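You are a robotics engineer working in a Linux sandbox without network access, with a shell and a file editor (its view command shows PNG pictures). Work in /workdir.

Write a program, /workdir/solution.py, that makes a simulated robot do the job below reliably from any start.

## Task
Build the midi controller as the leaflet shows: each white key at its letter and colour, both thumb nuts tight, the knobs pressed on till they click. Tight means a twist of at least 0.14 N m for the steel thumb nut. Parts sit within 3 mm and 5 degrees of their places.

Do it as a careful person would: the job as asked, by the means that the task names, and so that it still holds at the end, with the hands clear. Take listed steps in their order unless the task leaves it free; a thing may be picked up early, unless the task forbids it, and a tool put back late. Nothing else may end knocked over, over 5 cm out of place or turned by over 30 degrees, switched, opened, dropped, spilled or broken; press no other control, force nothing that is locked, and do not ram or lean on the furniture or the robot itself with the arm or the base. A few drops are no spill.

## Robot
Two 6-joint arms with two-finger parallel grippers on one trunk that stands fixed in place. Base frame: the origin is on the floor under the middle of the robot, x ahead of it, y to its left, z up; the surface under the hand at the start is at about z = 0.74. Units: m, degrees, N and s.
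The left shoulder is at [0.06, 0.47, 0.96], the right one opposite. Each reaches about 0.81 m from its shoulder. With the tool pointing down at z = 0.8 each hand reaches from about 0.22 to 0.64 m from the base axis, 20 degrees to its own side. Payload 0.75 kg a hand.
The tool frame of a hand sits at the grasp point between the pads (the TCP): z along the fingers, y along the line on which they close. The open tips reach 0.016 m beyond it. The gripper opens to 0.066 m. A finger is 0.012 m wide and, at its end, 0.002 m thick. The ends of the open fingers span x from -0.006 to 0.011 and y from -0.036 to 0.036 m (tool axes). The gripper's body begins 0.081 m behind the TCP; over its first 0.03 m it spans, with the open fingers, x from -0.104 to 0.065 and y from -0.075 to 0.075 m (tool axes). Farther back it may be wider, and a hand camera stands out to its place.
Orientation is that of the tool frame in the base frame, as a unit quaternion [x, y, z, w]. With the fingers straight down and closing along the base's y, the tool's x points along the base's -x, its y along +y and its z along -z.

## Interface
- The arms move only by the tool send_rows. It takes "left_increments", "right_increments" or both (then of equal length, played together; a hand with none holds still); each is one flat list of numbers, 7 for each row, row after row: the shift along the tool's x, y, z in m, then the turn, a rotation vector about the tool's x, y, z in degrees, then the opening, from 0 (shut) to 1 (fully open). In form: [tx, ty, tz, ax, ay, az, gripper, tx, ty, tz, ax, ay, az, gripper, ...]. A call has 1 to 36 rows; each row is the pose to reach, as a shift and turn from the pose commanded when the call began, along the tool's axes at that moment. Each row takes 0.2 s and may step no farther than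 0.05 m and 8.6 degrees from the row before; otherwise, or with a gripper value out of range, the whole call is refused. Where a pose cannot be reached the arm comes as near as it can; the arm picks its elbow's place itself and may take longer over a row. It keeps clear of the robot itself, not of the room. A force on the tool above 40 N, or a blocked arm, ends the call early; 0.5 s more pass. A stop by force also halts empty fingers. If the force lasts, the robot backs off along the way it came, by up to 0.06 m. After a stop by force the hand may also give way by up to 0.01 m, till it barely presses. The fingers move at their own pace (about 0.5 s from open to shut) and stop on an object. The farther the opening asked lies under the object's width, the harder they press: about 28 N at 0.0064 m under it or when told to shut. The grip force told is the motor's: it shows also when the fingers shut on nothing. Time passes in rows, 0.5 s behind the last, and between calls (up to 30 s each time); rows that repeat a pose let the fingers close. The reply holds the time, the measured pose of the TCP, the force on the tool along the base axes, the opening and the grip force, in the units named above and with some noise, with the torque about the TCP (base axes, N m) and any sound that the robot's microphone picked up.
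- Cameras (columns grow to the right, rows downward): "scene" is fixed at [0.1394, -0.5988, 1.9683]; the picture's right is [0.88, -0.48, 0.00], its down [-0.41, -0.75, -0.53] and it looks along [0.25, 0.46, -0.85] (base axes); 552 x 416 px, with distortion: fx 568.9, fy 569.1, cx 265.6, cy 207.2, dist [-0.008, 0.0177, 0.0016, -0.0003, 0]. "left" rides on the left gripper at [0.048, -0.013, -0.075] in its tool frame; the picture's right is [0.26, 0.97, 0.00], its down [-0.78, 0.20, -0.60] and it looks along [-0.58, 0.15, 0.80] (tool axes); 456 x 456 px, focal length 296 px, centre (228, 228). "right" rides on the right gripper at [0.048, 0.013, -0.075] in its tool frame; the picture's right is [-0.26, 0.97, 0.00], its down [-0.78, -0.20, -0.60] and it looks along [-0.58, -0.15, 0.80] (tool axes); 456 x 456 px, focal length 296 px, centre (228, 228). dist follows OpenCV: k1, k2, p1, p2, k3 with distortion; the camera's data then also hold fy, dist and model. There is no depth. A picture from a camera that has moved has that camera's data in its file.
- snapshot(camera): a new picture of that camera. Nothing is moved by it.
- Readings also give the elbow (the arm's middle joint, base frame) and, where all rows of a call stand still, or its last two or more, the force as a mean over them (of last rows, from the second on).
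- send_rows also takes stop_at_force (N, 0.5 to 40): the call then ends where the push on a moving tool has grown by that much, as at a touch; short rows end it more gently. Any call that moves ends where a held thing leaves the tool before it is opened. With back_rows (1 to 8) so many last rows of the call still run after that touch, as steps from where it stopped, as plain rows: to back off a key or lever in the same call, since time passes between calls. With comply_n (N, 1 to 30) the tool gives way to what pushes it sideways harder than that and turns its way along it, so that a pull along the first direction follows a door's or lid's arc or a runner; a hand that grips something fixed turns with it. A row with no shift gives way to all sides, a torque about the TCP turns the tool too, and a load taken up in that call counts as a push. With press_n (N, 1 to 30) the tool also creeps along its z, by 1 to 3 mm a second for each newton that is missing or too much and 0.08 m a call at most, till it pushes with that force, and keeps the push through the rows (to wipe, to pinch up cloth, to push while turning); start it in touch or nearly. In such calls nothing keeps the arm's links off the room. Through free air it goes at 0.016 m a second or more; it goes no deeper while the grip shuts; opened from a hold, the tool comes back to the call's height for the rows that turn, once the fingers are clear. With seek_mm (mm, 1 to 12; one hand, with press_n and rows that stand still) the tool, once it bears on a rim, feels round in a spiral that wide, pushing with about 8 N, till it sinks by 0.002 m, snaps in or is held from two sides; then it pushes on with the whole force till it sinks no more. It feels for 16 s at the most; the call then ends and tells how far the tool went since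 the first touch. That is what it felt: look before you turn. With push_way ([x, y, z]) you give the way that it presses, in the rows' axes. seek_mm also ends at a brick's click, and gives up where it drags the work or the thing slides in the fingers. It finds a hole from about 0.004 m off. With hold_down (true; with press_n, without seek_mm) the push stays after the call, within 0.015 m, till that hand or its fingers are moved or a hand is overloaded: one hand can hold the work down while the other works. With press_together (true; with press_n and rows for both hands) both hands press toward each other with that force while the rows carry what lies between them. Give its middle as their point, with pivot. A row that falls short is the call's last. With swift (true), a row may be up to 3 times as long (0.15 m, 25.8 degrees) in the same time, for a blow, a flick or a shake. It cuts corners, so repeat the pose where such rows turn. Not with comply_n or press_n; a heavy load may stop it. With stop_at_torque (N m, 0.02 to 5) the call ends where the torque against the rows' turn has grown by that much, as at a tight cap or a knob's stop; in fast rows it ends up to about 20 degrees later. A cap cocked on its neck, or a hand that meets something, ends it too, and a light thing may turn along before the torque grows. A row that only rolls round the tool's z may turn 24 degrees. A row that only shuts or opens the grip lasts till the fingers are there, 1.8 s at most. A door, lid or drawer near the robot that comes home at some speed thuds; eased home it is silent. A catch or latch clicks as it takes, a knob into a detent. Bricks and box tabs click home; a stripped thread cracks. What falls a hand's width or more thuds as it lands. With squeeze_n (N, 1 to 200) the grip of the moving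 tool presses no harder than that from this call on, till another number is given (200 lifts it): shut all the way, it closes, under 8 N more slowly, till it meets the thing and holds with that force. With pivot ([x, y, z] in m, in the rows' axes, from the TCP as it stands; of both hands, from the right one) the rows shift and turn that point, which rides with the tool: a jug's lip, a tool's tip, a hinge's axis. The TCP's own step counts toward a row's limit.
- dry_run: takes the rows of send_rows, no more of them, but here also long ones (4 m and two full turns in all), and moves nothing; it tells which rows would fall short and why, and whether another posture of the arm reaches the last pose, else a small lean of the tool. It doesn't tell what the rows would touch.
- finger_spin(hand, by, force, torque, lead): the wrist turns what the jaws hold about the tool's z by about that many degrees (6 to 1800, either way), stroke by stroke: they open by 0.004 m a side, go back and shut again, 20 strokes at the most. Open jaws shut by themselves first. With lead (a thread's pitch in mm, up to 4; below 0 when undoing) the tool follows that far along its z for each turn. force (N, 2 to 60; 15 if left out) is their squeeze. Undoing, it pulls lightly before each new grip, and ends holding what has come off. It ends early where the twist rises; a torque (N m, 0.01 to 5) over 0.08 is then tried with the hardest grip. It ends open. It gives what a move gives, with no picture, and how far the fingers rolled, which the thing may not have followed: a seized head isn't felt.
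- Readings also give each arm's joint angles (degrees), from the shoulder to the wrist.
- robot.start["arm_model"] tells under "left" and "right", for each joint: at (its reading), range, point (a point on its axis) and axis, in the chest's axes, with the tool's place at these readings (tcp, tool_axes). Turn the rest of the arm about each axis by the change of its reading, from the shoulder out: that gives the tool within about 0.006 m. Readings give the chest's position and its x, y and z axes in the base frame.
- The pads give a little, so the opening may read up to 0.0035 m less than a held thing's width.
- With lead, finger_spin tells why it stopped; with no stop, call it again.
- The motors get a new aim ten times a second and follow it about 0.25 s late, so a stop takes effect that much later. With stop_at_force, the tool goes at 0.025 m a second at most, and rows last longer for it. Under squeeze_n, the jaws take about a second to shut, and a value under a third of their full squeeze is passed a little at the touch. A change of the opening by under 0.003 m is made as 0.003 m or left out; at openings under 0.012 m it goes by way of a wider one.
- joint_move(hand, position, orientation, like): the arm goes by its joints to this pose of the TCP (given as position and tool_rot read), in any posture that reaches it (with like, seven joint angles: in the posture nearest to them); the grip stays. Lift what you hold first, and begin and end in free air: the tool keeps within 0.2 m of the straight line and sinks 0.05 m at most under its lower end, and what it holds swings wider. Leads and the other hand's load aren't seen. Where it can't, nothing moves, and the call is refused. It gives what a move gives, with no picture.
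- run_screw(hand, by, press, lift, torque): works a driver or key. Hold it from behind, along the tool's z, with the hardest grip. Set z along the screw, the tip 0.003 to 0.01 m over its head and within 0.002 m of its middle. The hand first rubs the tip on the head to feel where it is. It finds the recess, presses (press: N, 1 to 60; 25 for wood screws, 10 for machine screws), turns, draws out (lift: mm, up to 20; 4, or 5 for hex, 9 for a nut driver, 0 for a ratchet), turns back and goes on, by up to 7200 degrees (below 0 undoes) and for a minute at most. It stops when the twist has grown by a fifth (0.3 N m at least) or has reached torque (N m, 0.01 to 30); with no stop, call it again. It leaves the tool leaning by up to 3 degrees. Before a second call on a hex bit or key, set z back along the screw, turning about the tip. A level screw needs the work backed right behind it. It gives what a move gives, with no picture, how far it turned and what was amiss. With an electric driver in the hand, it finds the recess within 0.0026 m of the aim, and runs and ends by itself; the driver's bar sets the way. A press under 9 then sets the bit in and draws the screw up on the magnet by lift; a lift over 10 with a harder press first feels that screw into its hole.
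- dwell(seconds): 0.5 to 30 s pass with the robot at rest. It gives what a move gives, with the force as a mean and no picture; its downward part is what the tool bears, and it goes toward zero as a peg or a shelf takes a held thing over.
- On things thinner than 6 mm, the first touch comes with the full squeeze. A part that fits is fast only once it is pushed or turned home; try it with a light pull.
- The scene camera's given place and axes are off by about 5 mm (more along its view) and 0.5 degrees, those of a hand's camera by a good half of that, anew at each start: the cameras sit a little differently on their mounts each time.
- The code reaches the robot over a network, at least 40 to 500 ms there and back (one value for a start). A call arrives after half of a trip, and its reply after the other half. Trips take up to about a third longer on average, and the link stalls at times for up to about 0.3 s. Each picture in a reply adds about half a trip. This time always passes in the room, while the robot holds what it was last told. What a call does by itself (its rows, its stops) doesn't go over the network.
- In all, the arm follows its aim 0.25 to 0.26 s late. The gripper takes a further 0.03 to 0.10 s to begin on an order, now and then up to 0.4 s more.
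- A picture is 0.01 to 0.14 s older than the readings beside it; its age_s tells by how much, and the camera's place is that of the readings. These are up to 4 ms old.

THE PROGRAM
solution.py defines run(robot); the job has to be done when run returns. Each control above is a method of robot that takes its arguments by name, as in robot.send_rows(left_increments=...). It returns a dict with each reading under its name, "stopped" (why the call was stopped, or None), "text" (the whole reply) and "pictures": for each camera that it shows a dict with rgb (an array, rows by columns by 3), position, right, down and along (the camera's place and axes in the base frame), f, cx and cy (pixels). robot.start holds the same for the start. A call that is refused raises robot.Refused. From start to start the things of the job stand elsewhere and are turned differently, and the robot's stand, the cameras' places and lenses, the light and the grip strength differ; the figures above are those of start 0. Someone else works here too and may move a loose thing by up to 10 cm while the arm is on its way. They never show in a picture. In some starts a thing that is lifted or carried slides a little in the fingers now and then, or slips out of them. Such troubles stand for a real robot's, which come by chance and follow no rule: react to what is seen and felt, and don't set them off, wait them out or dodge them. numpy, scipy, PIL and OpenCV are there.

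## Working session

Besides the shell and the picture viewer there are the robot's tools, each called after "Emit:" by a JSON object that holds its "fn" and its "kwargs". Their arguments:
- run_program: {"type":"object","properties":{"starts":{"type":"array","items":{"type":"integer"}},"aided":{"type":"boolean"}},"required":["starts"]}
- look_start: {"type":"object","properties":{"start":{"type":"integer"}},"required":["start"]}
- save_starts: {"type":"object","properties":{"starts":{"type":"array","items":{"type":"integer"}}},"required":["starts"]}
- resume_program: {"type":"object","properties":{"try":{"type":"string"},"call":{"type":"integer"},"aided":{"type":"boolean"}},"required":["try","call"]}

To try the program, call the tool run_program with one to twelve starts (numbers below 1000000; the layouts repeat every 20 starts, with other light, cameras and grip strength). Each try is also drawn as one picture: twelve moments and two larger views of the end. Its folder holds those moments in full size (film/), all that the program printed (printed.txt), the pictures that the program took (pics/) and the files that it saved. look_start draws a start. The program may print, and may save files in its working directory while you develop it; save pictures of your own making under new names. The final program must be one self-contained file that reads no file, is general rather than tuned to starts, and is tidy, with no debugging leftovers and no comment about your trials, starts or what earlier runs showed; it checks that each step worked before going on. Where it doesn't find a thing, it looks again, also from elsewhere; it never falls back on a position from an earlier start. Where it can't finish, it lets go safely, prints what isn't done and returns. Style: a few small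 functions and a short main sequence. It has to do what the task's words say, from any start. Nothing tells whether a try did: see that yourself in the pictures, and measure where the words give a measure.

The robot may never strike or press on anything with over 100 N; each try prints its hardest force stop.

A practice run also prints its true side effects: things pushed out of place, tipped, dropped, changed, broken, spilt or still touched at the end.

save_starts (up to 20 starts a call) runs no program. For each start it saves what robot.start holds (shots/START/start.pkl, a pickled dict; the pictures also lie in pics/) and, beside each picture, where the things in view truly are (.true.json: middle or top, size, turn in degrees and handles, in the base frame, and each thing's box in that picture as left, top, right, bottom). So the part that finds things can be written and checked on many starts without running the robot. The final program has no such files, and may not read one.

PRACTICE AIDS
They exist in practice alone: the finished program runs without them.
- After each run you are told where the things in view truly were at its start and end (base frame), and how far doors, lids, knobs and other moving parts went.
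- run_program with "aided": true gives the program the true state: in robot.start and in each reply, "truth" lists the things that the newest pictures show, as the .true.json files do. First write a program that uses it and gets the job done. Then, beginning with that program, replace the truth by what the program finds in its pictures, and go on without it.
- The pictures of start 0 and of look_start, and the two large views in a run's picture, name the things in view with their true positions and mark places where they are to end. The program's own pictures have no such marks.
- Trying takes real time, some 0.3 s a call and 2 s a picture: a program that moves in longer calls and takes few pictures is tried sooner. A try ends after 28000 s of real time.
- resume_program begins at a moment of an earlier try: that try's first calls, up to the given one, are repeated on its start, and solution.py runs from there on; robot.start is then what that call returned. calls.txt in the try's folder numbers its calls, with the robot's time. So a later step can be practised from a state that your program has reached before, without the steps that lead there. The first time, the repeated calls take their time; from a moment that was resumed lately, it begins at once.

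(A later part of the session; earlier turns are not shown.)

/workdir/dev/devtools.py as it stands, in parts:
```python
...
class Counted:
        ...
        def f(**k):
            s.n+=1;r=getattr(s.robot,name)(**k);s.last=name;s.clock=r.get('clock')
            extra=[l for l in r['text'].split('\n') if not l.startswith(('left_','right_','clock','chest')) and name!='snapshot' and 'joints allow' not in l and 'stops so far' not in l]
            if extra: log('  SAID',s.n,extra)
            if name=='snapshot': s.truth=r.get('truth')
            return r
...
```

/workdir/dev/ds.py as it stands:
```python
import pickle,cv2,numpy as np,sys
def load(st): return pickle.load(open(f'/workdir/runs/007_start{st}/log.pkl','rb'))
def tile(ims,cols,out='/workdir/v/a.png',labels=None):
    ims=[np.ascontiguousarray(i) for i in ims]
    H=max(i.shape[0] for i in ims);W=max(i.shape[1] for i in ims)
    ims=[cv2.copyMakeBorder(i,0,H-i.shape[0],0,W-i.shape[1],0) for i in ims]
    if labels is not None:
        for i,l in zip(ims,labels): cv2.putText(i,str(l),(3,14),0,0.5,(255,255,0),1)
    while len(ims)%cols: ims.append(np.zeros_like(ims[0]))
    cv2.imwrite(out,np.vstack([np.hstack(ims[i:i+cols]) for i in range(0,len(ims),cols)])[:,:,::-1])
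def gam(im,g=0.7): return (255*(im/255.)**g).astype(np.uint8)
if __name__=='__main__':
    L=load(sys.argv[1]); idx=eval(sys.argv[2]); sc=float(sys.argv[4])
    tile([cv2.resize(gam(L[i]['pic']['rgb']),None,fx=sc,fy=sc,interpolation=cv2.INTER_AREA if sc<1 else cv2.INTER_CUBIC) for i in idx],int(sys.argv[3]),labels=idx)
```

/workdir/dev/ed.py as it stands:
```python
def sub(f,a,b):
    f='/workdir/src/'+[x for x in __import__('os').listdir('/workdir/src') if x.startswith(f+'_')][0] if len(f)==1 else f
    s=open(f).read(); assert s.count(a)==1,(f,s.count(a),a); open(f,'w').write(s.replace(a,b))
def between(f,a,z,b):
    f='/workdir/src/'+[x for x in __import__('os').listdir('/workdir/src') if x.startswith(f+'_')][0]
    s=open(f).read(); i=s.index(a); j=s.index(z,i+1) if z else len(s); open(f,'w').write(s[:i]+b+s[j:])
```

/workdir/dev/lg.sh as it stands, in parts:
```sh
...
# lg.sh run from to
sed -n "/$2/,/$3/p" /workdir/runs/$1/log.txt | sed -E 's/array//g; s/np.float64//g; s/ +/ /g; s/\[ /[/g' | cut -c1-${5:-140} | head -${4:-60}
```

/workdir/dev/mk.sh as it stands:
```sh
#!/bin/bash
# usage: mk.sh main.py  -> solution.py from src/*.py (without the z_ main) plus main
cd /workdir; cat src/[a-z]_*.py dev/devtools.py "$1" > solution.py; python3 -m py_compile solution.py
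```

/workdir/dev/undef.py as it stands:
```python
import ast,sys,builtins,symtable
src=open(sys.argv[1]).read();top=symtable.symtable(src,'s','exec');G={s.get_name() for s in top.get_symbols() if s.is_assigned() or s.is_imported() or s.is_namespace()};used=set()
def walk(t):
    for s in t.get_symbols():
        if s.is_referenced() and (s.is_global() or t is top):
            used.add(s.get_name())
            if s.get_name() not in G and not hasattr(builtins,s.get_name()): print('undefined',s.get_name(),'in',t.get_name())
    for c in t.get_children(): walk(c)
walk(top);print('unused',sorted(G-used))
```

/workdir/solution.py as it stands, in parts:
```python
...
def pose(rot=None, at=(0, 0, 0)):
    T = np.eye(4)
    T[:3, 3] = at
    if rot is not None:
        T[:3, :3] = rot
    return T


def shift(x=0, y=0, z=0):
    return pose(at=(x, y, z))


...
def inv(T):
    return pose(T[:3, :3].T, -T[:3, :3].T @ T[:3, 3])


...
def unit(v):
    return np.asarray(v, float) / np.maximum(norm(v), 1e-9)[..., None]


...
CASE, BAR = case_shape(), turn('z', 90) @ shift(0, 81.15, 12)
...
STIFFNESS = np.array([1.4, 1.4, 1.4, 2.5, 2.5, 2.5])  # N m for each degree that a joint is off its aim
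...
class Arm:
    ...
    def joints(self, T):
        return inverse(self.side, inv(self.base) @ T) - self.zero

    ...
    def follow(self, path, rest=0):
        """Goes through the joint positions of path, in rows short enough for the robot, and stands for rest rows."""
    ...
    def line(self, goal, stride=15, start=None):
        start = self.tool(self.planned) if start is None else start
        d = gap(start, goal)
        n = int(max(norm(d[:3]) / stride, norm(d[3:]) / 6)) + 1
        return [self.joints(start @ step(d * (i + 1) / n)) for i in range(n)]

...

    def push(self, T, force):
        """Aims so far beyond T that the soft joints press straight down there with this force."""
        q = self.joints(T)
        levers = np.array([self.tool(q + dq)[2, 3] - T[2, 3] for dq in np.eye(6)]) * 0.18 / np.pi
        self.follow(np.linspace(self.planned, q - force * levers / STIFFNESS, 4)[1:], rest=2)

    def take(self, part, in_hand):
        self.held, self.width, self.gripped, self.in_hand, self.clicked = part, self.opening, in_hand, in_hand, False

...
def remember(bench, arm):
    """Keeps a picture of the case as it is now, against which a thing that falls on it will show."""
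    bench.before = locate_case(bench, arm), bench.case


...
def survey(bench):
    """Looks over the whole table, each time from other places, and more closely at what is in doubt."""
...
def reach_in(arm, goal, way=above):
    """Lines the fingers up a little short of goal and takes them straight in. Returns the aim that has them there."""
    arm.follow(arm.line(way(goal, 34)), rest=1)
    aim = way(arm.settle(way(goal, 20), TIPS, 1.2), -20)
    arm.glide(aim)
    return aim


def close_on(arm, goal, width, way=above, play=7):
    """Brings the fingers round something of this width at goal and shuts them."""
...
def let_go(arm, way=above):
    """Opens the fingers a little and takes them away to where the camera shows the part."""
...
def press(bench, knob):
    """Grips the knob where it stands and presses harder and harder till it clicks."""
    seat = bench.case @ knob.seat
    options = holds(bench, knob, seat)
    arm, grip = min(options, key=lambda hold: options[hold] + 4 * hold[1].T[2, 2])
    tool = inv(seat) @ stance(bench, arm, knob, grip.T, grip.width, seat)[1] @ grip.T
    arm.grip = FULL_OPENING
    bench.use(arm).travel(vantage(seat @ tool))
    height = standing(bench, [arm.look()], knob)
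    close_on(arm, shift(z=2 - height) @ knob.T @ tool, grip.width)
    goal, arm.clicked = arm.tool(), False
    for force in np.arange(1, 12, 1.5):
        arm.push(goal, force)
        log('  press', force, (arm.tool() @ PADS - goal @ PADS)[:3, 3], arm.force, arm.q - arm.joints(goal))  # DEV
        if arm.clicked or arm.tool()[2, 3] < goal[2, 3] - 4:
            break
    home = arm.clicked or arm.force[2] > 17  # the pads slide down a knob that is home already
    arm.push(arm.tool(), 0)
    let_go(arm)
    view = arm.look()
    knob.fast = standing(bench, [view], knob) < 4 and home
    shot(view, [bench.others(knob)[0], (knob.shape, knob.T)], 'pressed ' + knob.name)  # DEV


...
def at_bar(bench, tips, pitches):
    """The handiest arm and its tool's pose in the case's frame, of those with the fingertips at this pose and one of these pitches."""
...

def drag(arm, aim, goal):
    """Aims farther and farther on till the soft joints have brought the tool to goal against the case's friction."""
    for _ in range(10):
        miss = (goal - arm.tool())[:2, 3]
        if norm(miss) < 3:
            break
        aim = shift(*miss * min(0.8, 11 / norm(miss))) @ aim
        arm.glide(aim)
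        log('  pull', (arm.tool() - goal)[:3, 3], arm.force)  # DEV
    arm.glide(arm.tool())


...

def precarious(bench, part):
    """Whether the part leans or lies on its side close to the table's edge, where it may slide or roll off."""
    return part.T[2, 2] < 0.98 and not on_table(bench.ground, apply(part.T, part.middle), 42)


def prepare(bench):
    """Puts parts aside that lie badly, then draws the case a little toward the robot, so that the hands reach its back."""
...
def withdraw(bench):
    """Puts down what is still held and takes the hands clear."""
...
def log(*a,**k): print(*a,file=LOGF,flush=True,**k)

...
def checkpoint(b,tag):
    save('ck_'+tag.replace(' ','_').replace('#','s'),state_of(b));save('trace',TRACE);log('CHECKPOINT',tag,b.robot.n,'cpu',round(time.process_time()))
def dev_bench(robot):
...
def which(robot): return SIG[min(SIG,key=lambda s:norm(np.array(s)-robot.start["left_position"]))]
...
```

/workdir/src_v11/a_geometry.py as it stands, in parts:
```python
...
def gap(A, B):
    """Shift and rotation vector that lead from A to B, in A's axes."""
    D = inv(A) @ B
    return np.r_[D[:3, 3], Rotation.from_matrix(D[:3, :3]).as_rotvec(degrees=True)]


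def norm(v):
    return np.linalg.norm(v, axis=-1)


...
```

View /workdir/v/a.png

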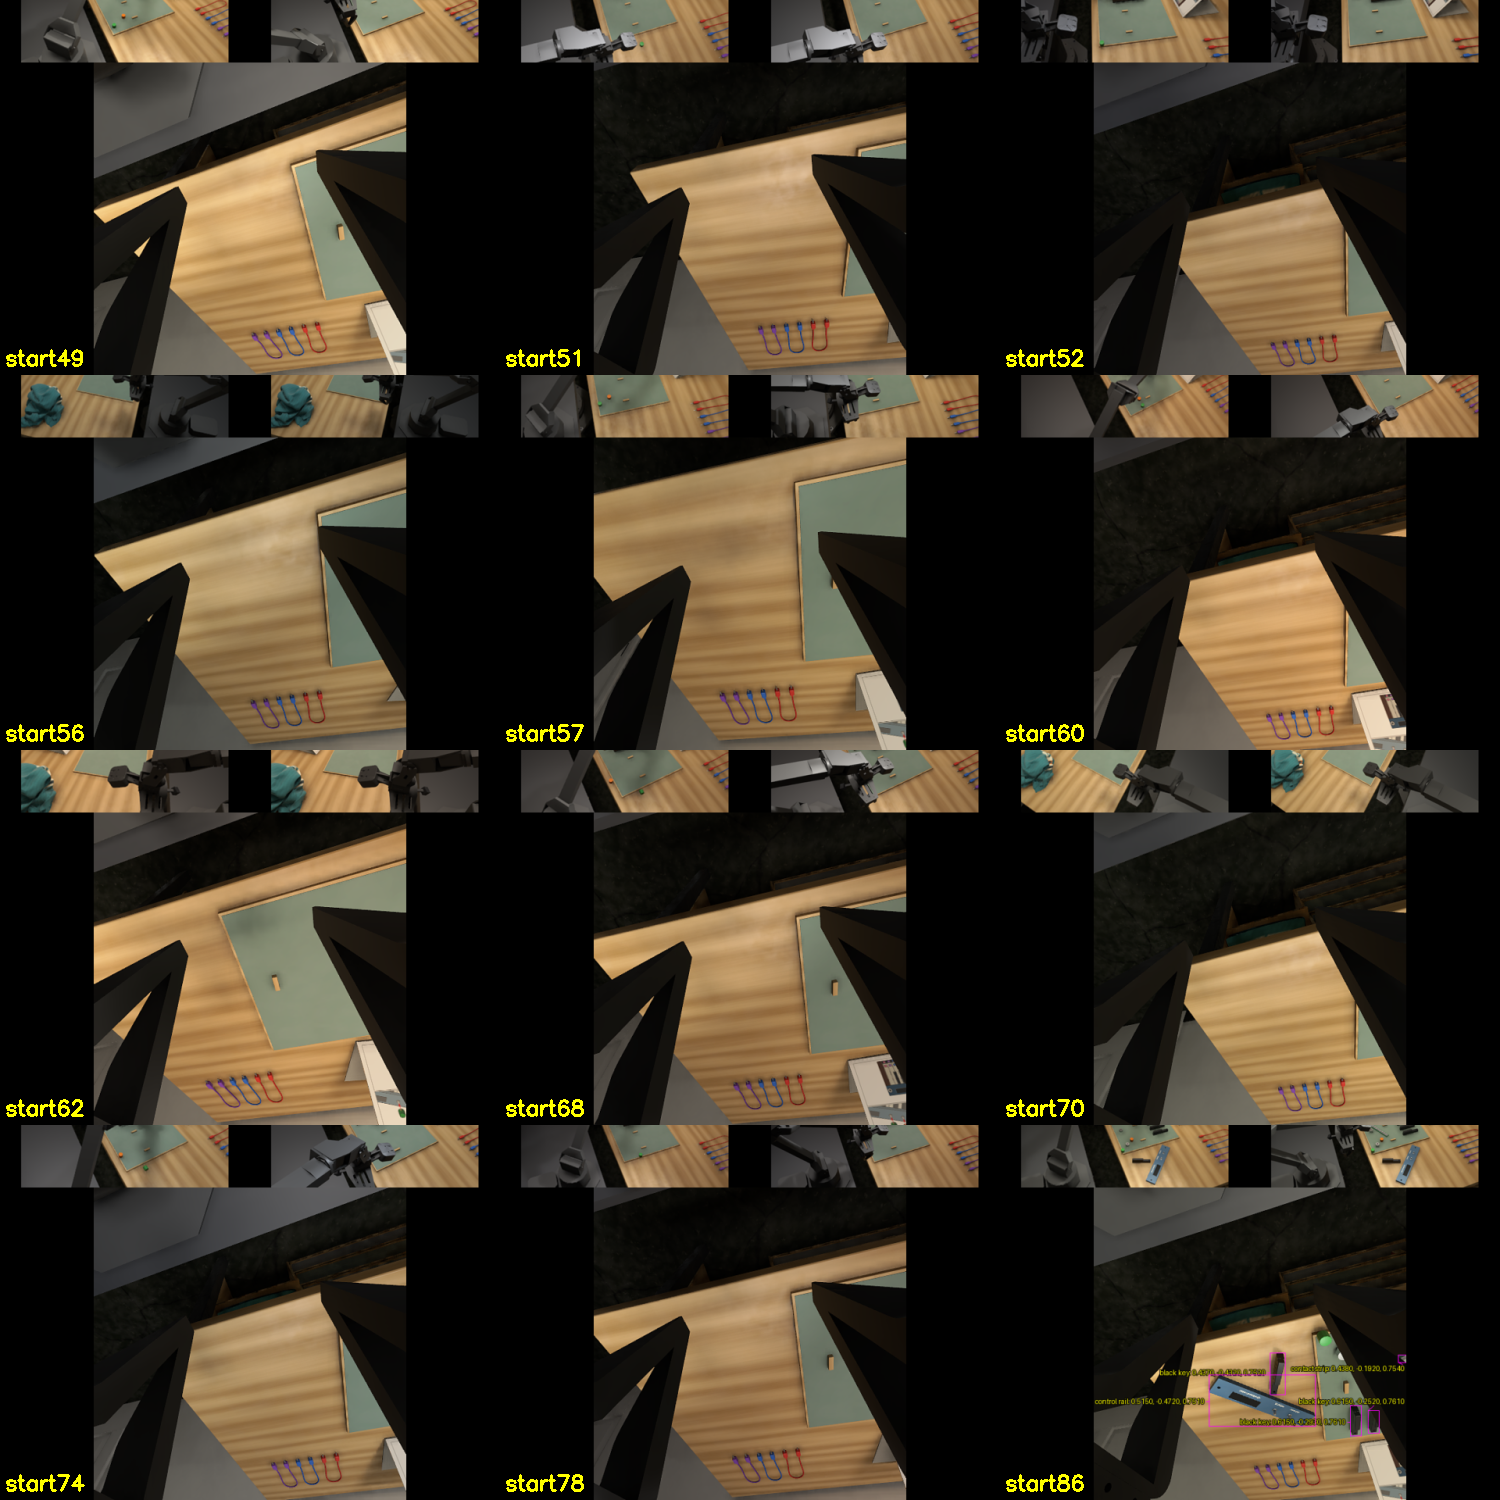

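```bash
cd /workdir; cat > dev/ends.py <<'E'
import sys,glob,cv2,numpy as np
ims=[]
for d in sorted(glob.glob(f'/workdir/runs/{sys.argv[1]}_*')):
    im=cv2.imread(sorted(glob.glob(d+'/pics/*.png'),key=lambda f:int(f.split('/')[-1].split('_')[0]))[-1])
    im=cv2.resize((255*(im/255)**0.75).astype(np.uint8),(400,400),interpolation=cv2.INTER_AREA);cv2.putText(im,d.split('_')[-1],(5,390),0,0.7,(0,255,255),2);ims.append(im)
while len(ims)%4: ims.append(ims[0]*0)
cv2.imwrite('/workdir/v/a.png',np.vstack([np.hstack(ims[i:i+4]) for i in range(0,len(ims),4)]))
E
python3 dev/ends.py 031; grep -h -E "^  (back|drawn)" runs/031_*/log.txt; grep -A12 "CHECKPOINT green" runs/031_start78/log.txt | cut -c1-150;  grep -A25 "CHECKPOINT green" runs/031_start60/log.txt | cut -c1-150
```

```text
  drawn [-35.42   6.85   0.08  -0.03   0.04   3.01]
  back [-11.88   6.2    0.17  -0.    -0.15   3.25]
  drawn [-33.98   7.13   0.13   0.03  -0.01   2.8 ]
  back [-0.17  4.45  0.19 -0.   -0.69  2.39]
  drawn [-40.27   2.94  -0.01  -0.06   0.1    3.33]
  back [ 0.47 17.22  0.39  0.43 -0.31  9.57]
  drawn [-38.23  -3.24  -0.11  -0.05  -0.03  -3.13]
  back [ 7.89 -8.67  0.61 -0.47 -0.77 -4.01]
  drawn [-35.47   4.96   0.26  -0.03   0.05   3.68]
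  back [-8.46  2.07  0.62  0.38 -0.68  4.46]
  drawn [-33.58   6.64  -0.01   0.05   0.     2.41]
  back [-14.61   4.54  -0.45   0.26  -0.2    4.8 ]
  drawn [-33.86  -4.9   -0.19   0.01   0.04  -2.19]
  back [14.26 -1.78  1.01 -0.4  -0.44  0.85]
  drawn [-35.29  -6.56  -0.04   0.02  -0.02  -3.54]
CHECKPOINT green knob 2012 cpu 327
  case 0.68 1262 (array([-0.84, -0.11, -0.08,  0.25, -0.26,  0.06]), np.float64(0.5))
settle 2 [ 0.01  0.38  0.19 -0.04  0.39  0.18]
  pull [-30.38   1.21  -1.28] [-5.9 -5.9  1.9]
  pull [-30.19   8.23  -2.03] [-10.4  -6.6   2.9]
  pull [-29.84  13.86  -2.02] [-14.8  -6.4   5.8]
  pull [-29.46  17.37  -2.25] [-19.3  -7.1   7. ]
  pull [-29.63  19.98  -2.43] [-20.6  -6.2   7.7]
  pull [-23.01  18.59  -2.2 ] [-20.8  -4.4   5.4]
  pull [-21.56  19.25  -2.56] [-19.2  -1.5   3.8]
  pull [ 20.69 -18.27  -2.12] [-9.9 -0.5  1.4]
  pull [ 20.56 -19.46  -1.77] [-7.2 -4.4  0.6]
  pull [ 20.59 -17.07  -1.46] [-4.5 -6.4  1.5]
CHECKPOINT green knob 2286 cpu 382
  case 0.63 1197 (array([-0.14, -0.63, -0.17, -0.2 , -0.31,  0.13]), np.float64(0.4))
settle 3 [ 0.82 -0.59  1.09  0.87 -0.58  1.01]
  pull [-29.59  -5.09  -1.49] [-5.8  4.6  2.8]
  pull [-28.57 -10.04  -3.46] [-10.7   7.8   1.4]
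  pull [-27.63 -14.    -5.22] [-13.9   8.3   2.4]
  pull [-26.83 -17.8   -6.38] [-16.3   6.3   2. ]
  pull [-26.63 -19.11  -7.45] [-17.7   6.    2.4]
  pull [-21.81 -16.73  -7.47] [-18.4   4.    1.9]
  pull [-12.74 -10.56  -7.65] [-20.8   4.6   3.9]
  pull [-3.55 -7.29 -7.12] [-15.8   0.9   2.4]
  pull [ 3.82  3.11 -7.67] [ -3.9 -12.6  -3.1]
  pull [ 7.98  7.58 -7.5 ] [-1.9 -8.9 -3.7]
  case 0.66 1402 (array([ 8.25,  0.65, -0.08,  0.49, -0.25,  0.89]), np.float64(0.4))
  back [ 0.47 17.22  0.39  0.43 -0.31  9.57]
CHECKPOINT end 2318 cpu 384
```

View /workdir/v/a.png

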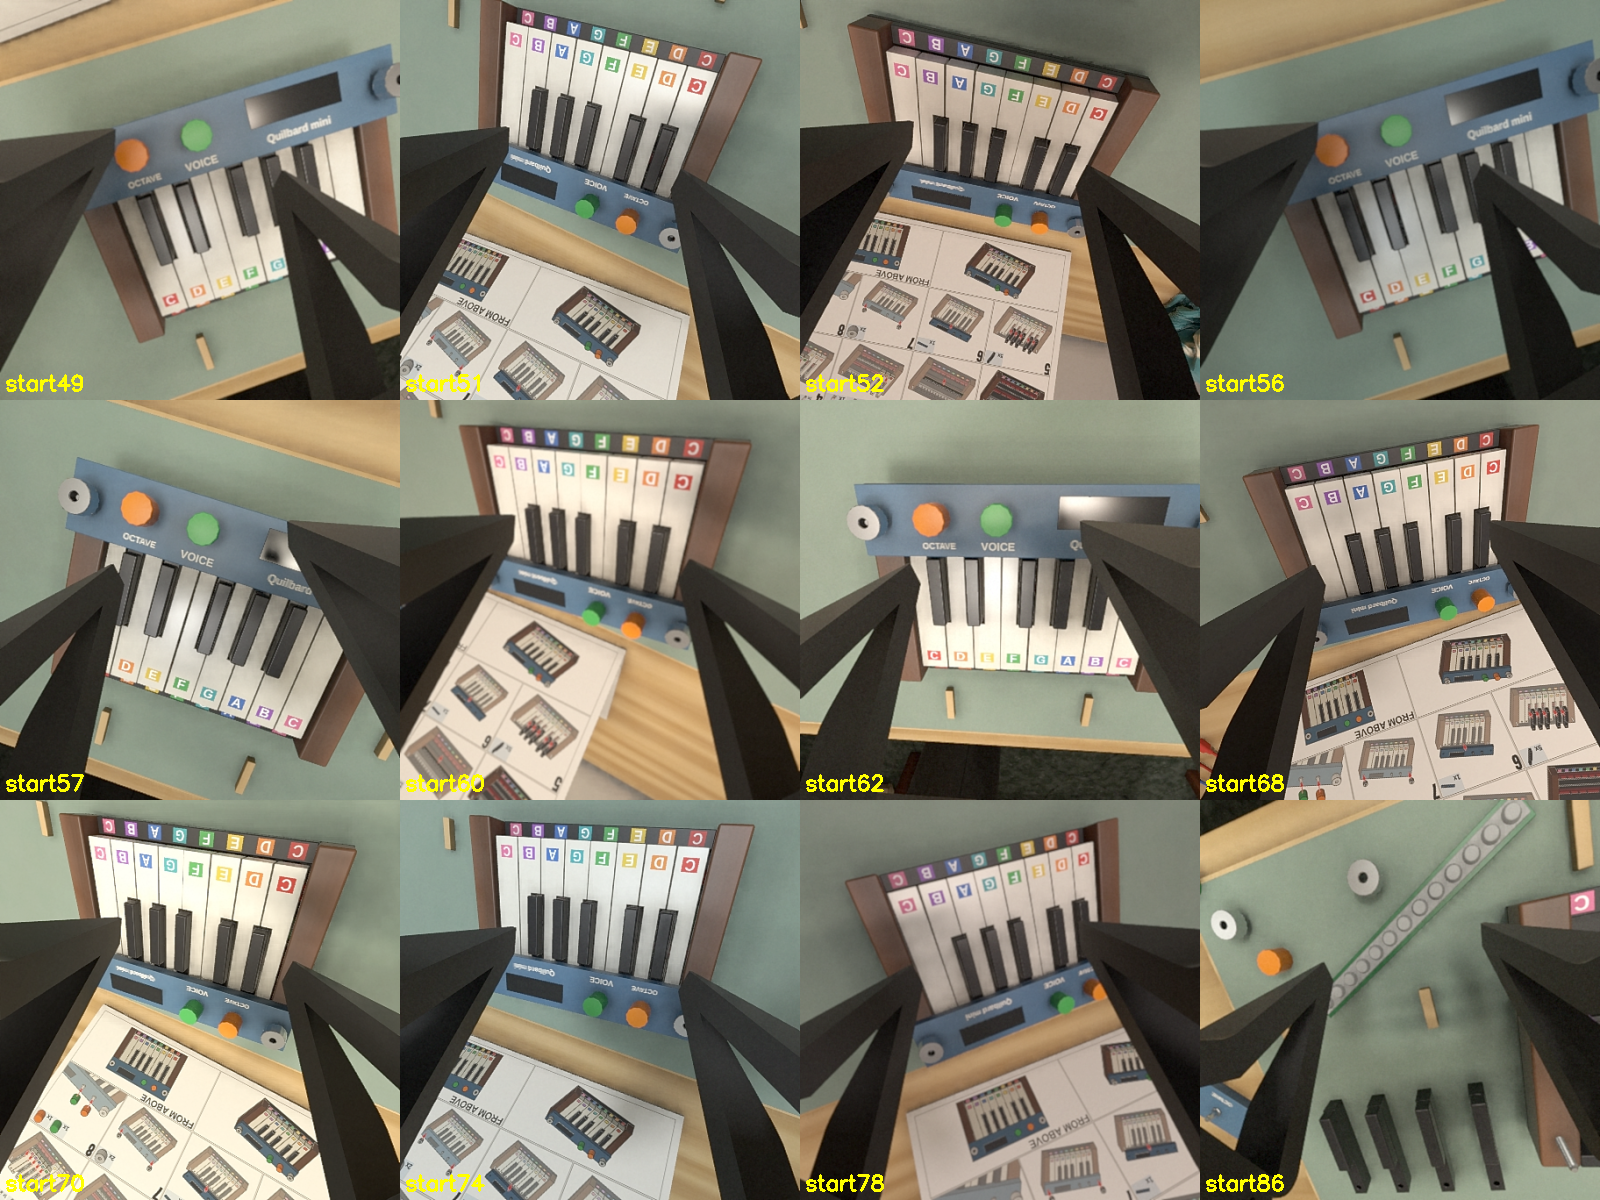

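```bash
cd /workdir; cat > /tmp/a.py <<'E'
from lib import *
for d in sorted(glob.glob('/workdir/runs/03[01]_*')):
    try:
        A=pickle.load(open(d+'/ck_drawn.pkl','rb'));B=pickle.load(open(d+'/ck_green_knob.pkl','rb'))
    except Exception: continue
    a,b=gap(A['home'],A['case']),gap(B['home'],B['case'])
    if norm(b[:2])>3: print(d[-11:],a[[0,1,5]],b[[0,1,5]],norm(b[:2]).round(1))
E
dev/py /tmp/a.py; for s in 51 52 68 70 74; do grep -A16 "CHECKPOINT green" runs/031_start$s/log.txt | grep pull | cut -c1-150; echo; done
```

```text
030_start40 [-35.71   3.63   2.87] [-36.8    1.73   5.45] 36.8
030_start41 [-34.83   5.71   2.97] [-46.36   4.8    2.58] 46.6
030_start43 [-35.02  -4.87  -2.12] [-39.46   1.38   0.71] 39.5
030_start44 [-34.59  -7.5   -3.22] [-34.27  -4.28  -2.5 ] 34.5
030_start45 [-0.18 -0.03  0.02] [-12.37   0.09   0.87] 12.4
030_start47 [-35.02  -4.99  -2.84] [-40.8    4.22   1.19] 41.0
030_start50 [-36.78   3.85   3.51] [-39.39   2.29   5.31] 39.5
030_start53 [-35.39  -4.08  -2.85] [-38.57   0.87  -1.24] 38.6
030_start54 [-44.24   0.62   3.68] [-49.34  -1.47   0.64] 49.4
030_start55 [-0.64  0.35  0.01] [-5.8   1.56  1.27] 6.0
030_start59 [ 0.01  0.13 -0.02] [-3.95  1.95  2.09] 4.4
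030_start66 [-35.98  -5.3   -3.57] [-48.04  -1.23  -1.17] 48.1
031_start49 [-0.47 -0.2  -0.  ] [-8.71 -0.01 -0.22] 8.7
031_start51 [-35.42   6.85   3.01] [-48.     4.91   0.97] 48.3
031_start52 [-33.98   7.13   2.8 ] [-42.71   2.83   1.36] 42.8
031_start56 [-0.01 -0.13 -0.  ] [-5.85  1.18  0.61] 6.0
031_start57 [-0.35  0.    0.01] [-4.39  1.   -0.06] 4.5
031_start60 [-40.27   2.94   3.33] [-37.2   11.44   8.55] 38.9
031_start62 [-0.27  0.25  0.02] [-12.65  -5.02   0.3 ] 13.6
031_start68 [-38.23  -3.24  -3.13] [-38.88  -3.51  -3.95] 39.0
031_start70 [-35.47   4.96   3.68] [-42.49   0.34   3.55] 42.5
031_start74 [-33.58   6.64   2.41] [-47.95   3.93   2.22] 48.1
031_start78 [-33.86  -4.9   -2.19] [-36.01   1.17   0.18] 36.0
  pull [-29.62   0.91  -1.26] [-4.5  5.   2. ]
  pull [-29.74  -4.16  -2.65] [-10.    5.8   3.5]
  pull [-29.65  -9.03  -2.96] [-14.    5.7   4.4]
  pull [-29.45 -13.8   -2.97] [-16.9   4.7   4.3]
  pull [-28.92 -16.41  -3.17] [-17.1   3.8   6. ]
  pull [-28.66 -17.83  -3.45] [-21.    3.9   6.8]
  pull [-3.15 -2.72 -3.22] [-15.3   3.7   5.1]
  pull [ 6.97  5.32 -3.08] [-8.  -5.  -1.8]
  pull [ 6.85  4.93 -2.99] [-12.    4.6   3.5]
  pull [ 6.81  4.06 -3.02] [-10.1   5.3   3.9]

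  pull [-30.29  -2.39  -2.05] [-5.5  6.9  2.1]
  pull [-29.79 -10.03  -2.51] [-11.8   7.7   4.1]
  pull [-29.33 -14.28  -2.36] [-15.    7.2   4.6]
  pull [-29.   -17.35  -2.41] [-18.    7.1   6.8]
  pull [-28.07 -20.33  -2.26] [-20.7   6.1   5.7]
  pull [-26.19 -21.38  -2.52] [-22.3   5.6   7. ]
  pull [-20.19 -19.33  -2.5 ] [-21.5   4.1   7.6]
  pull [ 8.79  8.32 -4.39] [-3.2 -8.2 -2.8]
  pull [11.93 12.28 -4.05] [-10.    4.6   0. ]
  pull [11.99 10.77 -4.39] [-10.7   6.5   1.4]

  pull [-29.32   3.65  -1.55] [-6.9 -6.   2.4]
  pull [-28.68   9.71  -2.85] [-11.1  -6.5   3.6]
  pull [-27.91  15.26  -2.86] [-14.1  -6.4   4. ]
  pull [-27.53  17.54  -3.  ] [-17.5  -5.4   5.6]
  pull [-27.14  20.    -2.9 ] [-18.2  -4.1   5.8]
  pull [-27.09  21.69  -3.03] [-22.2  -4.1   6.4]
  pull [-19.16  17.7   -2.84] [-24.8  -1.   13.8]
  pull [ 13.01 -10.18  -2.75] [-3.4  7.6 -4.2]
  pull [ 16.95 -15.68  -2.61] [-2.3  4.5 -2.9]
  pull [ 16.82 -15.85  -2.67] [-7.3 -6.5  2. ]

  pull [-29.98  -2.9   -1.91] [-7.4  7.3  1.7]
  pull [-29.23  -8.93  -4.55] [-11.4   8.7   1.9]
  pull [-28.81 -13.09  -6.4 ] [-16.2   8.1   2.2]
  pull [-27.93 -16.63  -7.54] [-17.9   9.4   2. ]
  pull [-24.19 -18.07  -7.49] [-18.6   8.7   2.9]
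  pull [-16.99 -14.74  -7.53] [-16.7   3.2   1.8]
  pull [-8.34 -7.95 -7.65] [-20.6   6.6   3.6]
  pull [ 0.26  0.43 -7.81] [-12.6   0.5   1.7]

  pull [-29.48  -3.19  -0.23] [-5.6  6.6  2.4]
  pull [-28.71  -8.09  -1.71] [-10.    6.4   3.4]
  pull [-28.24 -12.62  -1.6 ] [-13.6   7.3   4.8]
  pull [-27.55 -16.92  -1.92] [-16.2   6.6   5.1]
  pull [-27.08 -18.93  -1.85] [-16.9   5.3   6. ]
  pull [-24.54 -18.44  -2.1 ] [-21.6   6.    9.2]
  pull [-19.08 -16.46  -1.91] [-21.6   3.    8.3]
  pull [ 0.65 -2.49 -1.67] [-9.5 -9.1  0.8]
```

```bash
cd /workdir; cat > /tmp/e.py <<'E'
from ed import *
between('e','    def push(self, T, force):','    def take(self','''    def push(self, T, force=(0, 0, 0)):
        """Aims so far beyond T that the soft joints press there with this force."""
        q = self.joints(T)
        levers = np.array([(self.tool(q + dq) - T)[:3, 3] for dq in np.eye(6)]) * 0.18 / np.pi
        self.follow(np.linspace(self.planned, q + levers @ force / STIFFNESS, 4)[1:], rest=2)

''')
sub('j','arm.push(goal, force)','arm.push(goal, (0, 0, -force))')
sub('j','arm.push(arm.tool(), 0)','arm.push(arm.tool())')
between('k','def drag(arm','def precarious','''def drag(arm, way):
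    """Takes the tool along a level way, pressing harder whenever the case's friction holds it back."""
    start, along, force, done = arm.tool(), unit(way), 0, 0
    while force < 24 and done < norm(way) - 2:
        arm.push(pose(at=min(done + 4, norm(way)) * along) @ start, force * along)
        before, done = done, (arm.tool() - start)[:3, 3] @ along
        log('  pull', force, (arm.tool() - start)[:3, 3], arm.force)  # DEV
        force += 1.5 * (done < before + 2.5)
    arm.push(arm.tool())


def pull(bench, target):
    """Draws the case by its front bar to target."""
    arm, tool = at_bar(bench, BAR, range(-30, 31, 6))
    close_on(arm, bench.case @ tool, 12.5)
    drag(arm, ((target - bench.case) @ tool)[:3, 3] * (1, 1, 0))
    bench.case = arm.tool() @ inv(tool)
    let_go(arm)
    remember(bench, arm)
    log('  drawn', gap(bench.home, bench.case))  # DEV


def push_back(bench):
    """Pushes the case by its front bar back toward where it stood."""
    arm, tool = at_bar(bench, shift(-99, 0, 8), (24, 30))
    way = min(30, gap(bench.case, bench.home)[0] - 5)
    arm.grip = 0
    reach_in(arm, bench.case @ tool)
    drag(arm, (way + 7) * bench.case[:3, 0])
    arm.follow(arm.line(shift(-10, 0, 40) @ arm.tool(), 8, arm.tool()))
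    bench.case = bench.case @ shift(way)
    remember(bench, arm)
    log('  back', gap(bench.home, bench.case))  # DEV


''')
E
dev/py /tmp/e.py
cat > dev/m10.py <<'E'
import traceback
def run(robot):
    b=dev_bench(robot);st=which(robot);log('start',st)
    try:
        survey(b);checkpoint(b,'survey');prepare(b);checkpoint(b,'drawn')
        push_back(b)
        pull(b,b.home@shift(-40));push_back(b)
    except Exception as e:
        print(traceback.format_exc()[-300:]);log(traceback.format_exc())
    withdraw(b)
E
dev/mk.sh dev/m10.py; python3 dev/undef.py solution.py
```

```text
undefined STATES in dev_bench
unused ['base64', 'run', 'said', 'zlib']
```

Emit:
{"fn": "run_program", "kwargs": {"starts": [60,78,51,66]}}

```text
start 60: the program ran to its end; ended at 429 s after 249 calls; force stops 0; side effects: none; picture: runs/034_start60/film.png
truly, at the start (base frame, m): contact strip middle [0.5, -0.2, 0.762], turned -90.0 degrees; low c key middle [0.627, 0.333, 0.756], turned 92.0 degrees; black key middle [0.615, -0.12, 0.761], turned -90.0 degrees; d key middle [0.452, 0.251, 0.756], turned -90.0 degrees; black key middle [0.615, -0.161, 0.761], turned -90.0 degrees; e key middle [0.617, 0.199, 0.756], turned -90.0 degrees; f key middle [0.404, 0.462, 0.747], turned 149.0 degrees; black key middle [0.615, -0.202, 0.761], turned -90.0 degrees; g key middle [0.452, 0.199, 0.756], turned -90.0 degrees; black key middle [0.615, -0.243, 0.761], turned -90.0 degrees; a key middle [0.62, 0.282, 0.756], turned -93.0 degrees; black key middle [0.626, -0.295, 0.761], turned -60.0 degrees; b key middle [0.452, 0.303, 0.756], turned -90.0 degrees; high c key middle [0.619, 0.397, 0.754], turned 82.0 degrees; control rail middle [0.417, 0.04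, 0.768], turned -90.0 degrees; steel thumb nut middle [0.459, -0.129, 0.757], turned -44.0 degrees
truly, at the end (base frame, m): contact strip middle [0.499, -0.2, 0.762], turned -90.0 degrees; low c key middle [0.626, 0.333, 0.756], turned 93.0 degrees; black key middle [0.615, -0.12, 0.761], turned -90.0 degrees; d key middle [0.451, 0.251, 0.756], turned -90.0 degrees; black key middle [0.615, -0.161, 0.761], turned -90.0 degrees; e key middle [0.616, 0.199, 0.756], turned -90.0 degrees; f key middle [0.404, 0.462, 0.747], turned 149.0 degrees; black key middle [0.615, -0.202, 0.761], turned -90.0 degrees; g key middle [0.451, 0.199, 0.756], turned -90.0 degrees; black key middle [0.615, -0.243, 0.761], turned -90.0 degrees; a key middle [0.619, 0.282, 0.756], turned -93.0 degrees; black key middle [0.625, -0.295, 0.761], turned -60.0 degrees; b key middle [0.451, 0.303, 0.756], turned -90.0 degrees; high c key middle [0.619, 0.397, 0.753], turned 90.0 degrees; control rail middle [0.495, 0.517, 0.751], turned 60.0 degrees; steel thumb nut middle [0.458, -0.129, 0.757], turned -43.0 degrees

start 78: the program ran to its end; ended at 511 s after 310 calls; force stops 0; side effects: none; picture: runs/034_start78/film.png
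truly, at the start (base frame, m): contact strip middle [0.45, -0.3, 0.762], turned -90.0 degrees; low c key middle [0.615, 0.204, 0.756], turned -99.0 degrees; black key middle [0.538, -0.21, 0.761], turned -79.0 degrees; d key middle [0.402, 0.151, 0.756], turned -90.0 degrees; black key middle [0.565, -0.261, 0.761], turned -90.0 degrees; e key middle [0.567, 0.099, 0.756], turned -90.0 degrees; f key middle [0.401, 0.356, 0.747], turned -110.0 degrees; black key middle [0.565, -0.302, 0.761], turned -90.0 degrees; g key middle [0.402, 0.099, 0.756], turned -90.0 degrees; black key middle [0.565, -0.343, 0.761], turned -90.0 degrees; a key middle [0.567, 0.151, 0.756], turned -90.0 degrees; black key middle [0.563, -0.431, 0.746], turned 91.0 degrees; b key middle [0.402, 0.203, 0.756], turned -90.0 degrees; high c key middle [0.563, 0.332, 0.753], turned 163.0 degrees; control rail middle [0.367, -0.06, 0.768], turned -90.0 degrees; steel thumb nut middle [0.375, -0.223, 0.757], turned -90.0 degrees
truly, at the end (base frame, m): contact strip middle [0.45, -0.3, 0.762], turned -90.0 degrees; low c key middle [0.614, 0.203, 0.756], turned -99.0 degrees; black key middle [0.537, -0.21, 0.761], turned -79.0 degrees; d key middle [0.401, 0.151, 0.756], turned -90.0 degrees; black key middle [0.564, -0.261, 0.761], turned -90.0 degrees; e key middle [0.566, 0.099, 0.756], turned -90.0 degrees; f key middle [0.401, 0.356, 0.747], turned -110.0 degrees; black key middle [0.564, -0.302, 0.761], turned -90.0 degrees; g key middle [0.401, 0.099, 0.756], turned -90.0 degrees; black key middle [0.564, -0.343, 0.761], turned -90.0 degrees; a key middle [0.566, 0.151, 0.756], turned -90.0 degrees; black key middle [0.563, -0.431, 0.746], turned 91.0 degrees; b key middle [0.401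, 0.203, 0.756], turned -90.0 degrees; high c key middle [0.562, 0.332, 0.753], turned 162.0 degrees; control rail middle [0.434, -0.47, 0.751], turned 166.0 degrees; steel thumb nut middle [0.42, -0.575, 0.748], turned 39.0 degrees

start 51: the program ran to its end; ended at 461 s after 255 calls; force stops 0; side effects: none; picture: runs/034_start51/film.png
truly, at the start (base frame, m): contact strip middle [0.45, -0.2, 0.762], turned -90.0 degrees; low c key middle [0.567, 0.303, 0.756], turned -90.0 degrees; black key middle [0.609, -0.111, 0.761], turned 100.0 degrees; d key middle [0.402, 0.251, 0.756], turned -90.0 degrees; black key middle [0.565, -0.161, 0.761], turned -90.0 degrees; e key middle [0.567, 0.199, 0.756], turned -90.0 degrees; f key middle [0.423, 0.396, 0.756], turned -47.0 degrees; black key middle [0.565, -0.202, 0.761], turned -90.0 degrees; g key middle [0.402, 0.199, 0.756], turned -90.0 degrees; black key middle [0.565, -0.243, 0.761], turned -90.0 degrees; a key middle [0.567, 0.251, 0.756], turned -90.0 degrees; black key middle [0.642, -0.372, 0.752], turned -56.0 degrees; b key middle [0.402, 0.303, 0.756], turned -90.0 degrees; high c key middle [0.563, 0.427, 0.753], turned -136.0 degrees; control rail middle [0.367, 0.04, 0.768], turned -90.0 degrees; steel thumb nut middle [0.4, -0.134, 0.757], turned -172.0 degrees
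truly, at the end (base frame, m): contact strip middle [0.449, -0.2, 0.762], turned -90.0 degrees; low c key middle [0.566, 0.303, 0.756], turned -90.0 degrees; black key middle [0.608, -0.111, 0.761], turned 100.0 degrees; d key middle [0.401, 0.251, 0.756], turned -90.0 degrees; black key middle [0.564, -0.161, 0.761], turned -90.0 degrees; e key middle [0.566, 0.199, 0.756], turned -90.0 degrees; f key middle [0.422, 0.397, 0.755], turned -47.0 degrees; black key middle [0.564, -0.202, 0.761], turned -90.0 degrees; g key middle [0.401, 0.199, 0.756], turned -90.0 degrees; black key middle [0.564, -0.243, 0.761], turned -90.0 degrees; a key middle [0.566, 0.251, 0.756], turned -90.0 degrees; black key middle [0.642, -0.372, 0.752], turned -56.0 degrees; b key middle [0.401, 0.303, 0.756], turned -90.0 degrees; high c key middle [0.564, 0.429, 0.753], turned -136.0 degrees; control rail middle [0.413, -0.397, 0.751], turned 153.0 degrees; steel thumb nut middle [0.399, -0.134, 0.757], turned -172.0 degrees

start 66: the program ran to its end; ended at 480 s after 299 calls; force stops 0; side effects: none; picture: runs/034_start66/film.png
truly, at the start (base frame, m): contact strip middle [0.5, -0.25, 0.762], turned -90.0 degrees; low c key middle [0.617, 0.253, 0.756], turned -90.0 degrees; black key middle [0.615, -0.17, 0.761], turned -90.0 degrees; d key middle [0.452, 0.201, 0.756], turned -90.0 degrees; black key middle [0.615, -0.211, 0.761], turned -90.0 degrees; e key middle [0.617, 0.149, 0.756], turned -90.0 degrees; f key middle [0.397, 0.364, 0.754], turned 13.0 degrees; black key middle [0.615, -0.252, 0.761], turned -90.0 degrees; g key middle [0.452, 0.149, 0.756], turned -90.0 degrees; black key middle [0.615, -0.293, 0.761], turned -90.0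 degrees; a key middle [0.617, 0.201, 0.756], turned -90.0 degrees; black key middle [0.438, -0.432, 0.752], turned -109.0 degrees; b key middle [0.452, 0.253, 0.756], turned -90.0 degrees; high c key middle [0.665, 0.299, 0.756], turned -92.0 degrees; control rail middle [0.443, -0.042, 0.767], turned 88.0 degrees; steel thumb nut middle [0.406, -0.208, 0.757], turned 68.0 degrees
truly, at the end (base frame, m): contact strip middle [0.499, -0.25, 0.762], turned -90.0 degrees; low c key middle [0.617, 0.253, 0.756], turned -90.0 degrees; black key middle [0.615, -0.17, 0.761], turned -90.0 degrees; d key middle [0.452, 0.201, 0.756], turned -90.0 degrees; black key middle [0.615, -0.211, 0.761], turned -90.0 degrees; e key middle [0.617, 0.149, 0.756], turned -90.0 degrees; f key middle [0.398, 0.365, 0.754], turned 13.0 degrees; black key middle [0.615, -0.252, 0.761], turned -90.0 degrees; g key middle [0.452, 0.149, 0.756], turned -90.0 degrees; black key middle [0.615, -0.293, 0.761], turned -90.0 degrees; a key middle [0.617, 0.201, 0.756], turned -90.0 degrees; black key middle [0.438, -0.432, 0.752], turned -109.0 degrees; b key middle [0.452, 0.253, 0.756], turned -90.0 degrees; high c key middle [0.664, 0.299, 0.756], turned -92.0 degrees; control rail middle [0.514, -0.468, 0.751], turned -136.0 degrees; steel thumb nut middle [0.406, -0.208, 0.757], turned 68.0 degrees
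```

```bash
cd /workdir; grep -E "^  (back|drawn)" runs/034_*/log.txt | cut -c10-; for s in 78; do grep -E "^  (pull|back|drawn)" runs/034_start$s/log.txt | sed -E 's/ +/ /g' | head -40; done
```

```text
start51/log.txt:  drawn [-37.8    5.37   0.17  -0.07  -0.01  -0.25]
start51/log.txt:  back [-9.64  5.29  0.   -0.03  0.02  0.31]
start51/log.txt:  drawn [-42.96   4.26   0.26   0.03  -0.06   0.26]
start51/log.txt:  back [-29.43   4.36   0.31  -0.09  -0.04   0.49]
start60/log.txt:  drawn [-38.7    3.39  -0.2   -0.03   0.1   -0.2 ]
start60/log.txt:  back [-31.29   3.5   -0.91  -0.02  -0.08  -0.04]
start60/log.txt:  drawn [-43.01   1.2   -0.25  -0.01   0.08   0.36]
start60/log.txt:  back [-14.28   1.5   -0.19  -0.05   0.14   0.69]
start66/log.txt:  drawn [-34.38  -5.43  -0.33  -0.     0.     0.19]
start66/log.txt:  back [-6.08 -5.45 -0.12 -0.   -0.03 -0.58]
start66/log.txt:  drawn [-39.93  -6.12  -0.34   0.01  -0.02  -0.71]
start66/log.txt:  back [-8.18 -6.87  0.07 -0.   -0.09 -0.87]
start78/log.txt:  drawn [-43.33   2.28  -0.05   0.11   0.1    1.7 ]
start78/log.txt:  back [-10.99   3.28  -0.07   0.09   0.1    1.31]
start78/log.txt:  drawn [-39.35   3.05  -0.18   0.1    0.11   2.37]
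start78/log.txt:  back [-19.68   4.06  -0.19   0.09   0.07   1.95]
 pull 0 [-0.28 -0.24 -0.01] [11.3 10. -3.9]
 pull 1.5 [-0.29 -0.33 0.17] [ 2.3 -0.9 2.1]
 pull 3.0 [-0.7 -0.71 0.36] [ 1.5 -2.4 2.9]
 pull 4.5 [-0.82 -0.8 0.25] [12. 6. 7.8]
 pull 6.0 [-0.82 -0.9 0.25] [9.7 1.6 6.8]
 pull 7.5 [-0.93 -1. 0.25] [10.6 1.7 6.9]
 pull 9.0 [-1.14 -1.1 0.36] [ 9.2 -1.1 7.5]
 pull 10.5 [-1.23 -1.2 0.37] [16.9 5.9 9.3]
 pull 12.0 [-1.54 -1.3 0.37] [22. 8.4 10.2]
 pull 13.5 [-1.66 -1.39 0.47] [21.8 6.8 11.7]
 pull 15.0 [-1.88 -1.48 0.46] [20.9 5.5 11.5]
 pull 16.5 [-2. -1.57 0.45] [19. 1.8 14.4]
 pull 18.0 [-3.83 -2.12 -0.16] [17.5 -0.1 14.2]
 pull 19.5 [-19.12 1.37 -0.85] [18.4 3.4 11.1]
 pull 19.5 [-31.01 1.32 -0.81] [22.2 5.2 9.5]
 pull 19.5 [-42.6 0.66 -1.08] [22.2 5.2 9.7]
 drawn [-43.33 2.28 -0.05 0.11 0.1 1.7 ]
 pull 0 [ 3.48 -1.28 -1.86] [-3.8 -5.7 2.1]
 pull 0.0 [ 5.83 -2.34 -1.61] [-4.9 -5.3 2. ]
 pull 1.5 [ 6.03 0.18 -1.52] [-5.5 -5.9 2.9]
 pull 3.0 [ 5.92 2.59 -0.65] [-5.3 0.7 -3.8]
 pull 4.5 [ 6.02 2.98 -0.15] [-6.5 0.4 -3.5]
 pull 6.0 [7.11 4.67 1.89] [-8. -0.3 -4. ]
 pull 7.5 [13.68 2.6 4.13] [-9.1 -3.5 -0.6]
 pull 7.5 [19.47 3.93 5.56] [-12.1 -6.6 1.9]
 pull 7.5 [26.21 3.65 5.82] [-12.3 -5.9 1.7]
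 pull 7.5 [32.36 3.89 5.66] [-11.9 -6.5 2. ]
 pull 7.5 [37.9 3.54 6.15] [-12.2 -6.9 1.3]
 back [-10.99 3.28 -0.07 0.09 0.1 1.31]
 pull 0 [-0.69 -0.63 -0.31] [ 9.4 8. -5.3]
 pull 1.5 [-0.79 -0.83 -0.21] [11.5 8.4 1.1]
 pull 3.0 [-0.81 -0.92 -0.12] [3.9 0.2 3.2]
 pull 4.5 [-0.91 -1.12 -0.02] [11.3 5. 4.6]
 pull 6.0 [-0.82 -1.43 -0.12] [13.9 6.7 9. ]
 pull 7.5 [-0.92 -1.53 -0.12] [17. 8.4 9.2]
 pull 9.0 [-1.03 -1.62 -0.01] [16.8 6.3 9.2]
 pull 10.5 [-1.14 -1.71 -0.02] [16.5 4.8 10.7]
 pull 12.0 [-1.24 -1.81 0.08] [16.7 3.4 10.8]
 pull 13.5 [-1.67 -1.9 0.08] [17.5 4.3 12.6]
 pull 15.0 [-1.86 -2. 0.08] [20. 4.3 12.6]
```

```bash
cd /workdir; grep -E "^  (pull|back|drawn)" runs/034_start60/log.txt | sed -E 's/ +/ /g' | sed -n '12,42p'; for s in 51 66; do grep -B3 -E "^  (drawn|back)" runs/034_start$s/log.txt | grep pull | sed -E 's/ +/ /g'; done
```

```text
 pull 16.5 [-3.58 1.93 0.4 ] [22.8 -4.3 13.8]
 pull 18.0 [-6.2 2.08 0.08] [23.3 -3.6 11.6]
 pull 18.0 [-12.71 2.37 -0.03] [23.9 -2.7 9.7]
 pull 18.0 [-18.19 2.91 -0.29] [23. -2.7 10.1]
 pull 18.0 [-25.56 3.17 -0.36] [23.1 -2.8 10.1]
 pull 18.0 [-33.37 3.73 -0.54] [22.4 -3.4 8.9]
 pull 18.0 [-38.45 4.04 -0.87] [22.2 -4.6 9.5]
 drawn [-38.7 3.39 -0.2 -0.03 0.1 -0.2 ]
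 pull 0 [ 2.51 1.4 -1.62] [-4.6 5.5 2. ]
 pull 1.5 [ 6.08 1.14 -1.39] [-6.7 6.7 1.1]
 pull 1.5 [ 6.2 -0.4 -1.92] [-8.6 7.3 2.3]
 pull 3.0 [ 6.6 -3.12 0.46] [-5. -1. -3.7]
 pull 4.5 [ 7.26 -5.59 1.77] [-2.4 -6. -2.6]
 pull 6.0 [ 7.46 -5.59 1.97] [-9. 2.8 -1.9]
 pull 7.5 [12.84 -1.97 4.22] [-6.9 -1. -2.9]
 pull 7.5 [38.09 10.02 10.49] [-2.9 4.6 1.7]
 back [-31.29 3.5 -0.91 -0.02 -0.08 -0.04]
 pull 0 [-0.15 0.13 0.21] [ 11.7 -10.1 -3.8]
 pull 1.5 [-0.27 0.12 0.12] [4.7 0.1 3.4]
 pull 3.0 [-0.37 0.12 0.12] [ 6.7 -1.3 5.8]
 pull 4.5 [-0.47 0.12 0.12] [2.7 4.2 5. ]
 pull 6.0 [-0.58 0.13 0.19] [4.9 4.2 5.2]
 pull 7.5 [-0.67 0.12 0.12] [12.6 -1.2 7.8]
 pull 9.0 [-0.77 0.12 0.12] [14.2 -1. 7.9]
 pull 10.5 [-0.96 0.21 0.14] [10.8 3.3 7.4]
 pull 12.0 [-1.08 0.09 0.07] [17.6 -0.8 9.7]
 pull 13.5 [-1.26 0.09 0.17] [20.1 -1. 9.1]
 pull 15.0 [-1.42 0.08 0.11] [14.5 3.9 10.1]
 pull 16.5 [-3.41 0.07 0.23] [12.4 7.1 10.5]
 pull 18.0 [-11.41 -2.63 0.1 ] [19.3 1.3 6.8]
 drawn [-43.01 1.2 -0.25 -0.01 0.08 0.36]
 pull 13.5 [-32.87 6.77 -0.26] [16.9 -3.8 4.5]
 pull 13.5 [-36.76 7.29 -0.36] [18.3 -4.7 4.9]
 pull 7.5 [29.41 -5.42 5.19] [-12.6 5.8 1.5]
 pull 7.5 [35.25 -4.25 4.02] [-12.1 7.1 1.8]
 pull 16.5 [-26.75 0.37 -0.09] [19. -0.9 6.4]
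 pull 16.5 [-33.45 0.46 -0.21] [18.5 -1.8 5.6]
 pull 9.0 [19. -1.45 5.21] [-8.4 0.1 -1.6]
 pull 9.0 [50.19 9.39 10.84] [-4.2 6.6 1. ]
 pull 13.5 [-31.42 -5.57 -0.42] [11.1 -2.8 6.3]
 pull 13.5 [-34.14 -5.73 -0.4 ] [18.4 4. 5.4]
 pull 7.5 [31.05 2.84 4.99] [-13.5 -8.5 2.1]
 pull 7.5 [36.27 3.54 5.56] [-14.1 -8.7 2.1]
 pull 13.5 [-30.84 -0.31 0.02] [19.2 2.6 5.2]
 pull 15.0 [-34.48 -0.08 -0.08] [20.3 2.1 6.7]
 pull 9.0 [32.22 -1.48 8.45] [-12.8 -7.7 2.6]
 pull 9.0 [42.49 -1.28 8.09] [-13.4 -8.2 1.3]
```

```bash
cd /workdir; cat > /tmp/e.py <<'E'
from ed import *
sub('k','''    while force < 24 and done < norm(way) - 2:
        arm.push(pose(at=min(done + 4, norm(way)) * along) @ start, force * along)
''','''    slanted = along - (0, 0, 0.4 * along[0])  # else the hand rides up as it pushes outward, and bears down as it pulls
    while force < 26 and done < norm(way) - 2:
        arm.push(pose(at=min(done + 3, norm(way)) * along) @ start, force * slanted)
''')
sub('k','force += 1.5 * (done < before + 2.5)','force += 1.5 * (done < before + 2)')
sub('k','shift(-99, 0, 8)','shift(-99, 0, 6)')
E
dev/py /tmp/e.py; dev/mk.sh dev/m10.py
```

```text
(no output)
```

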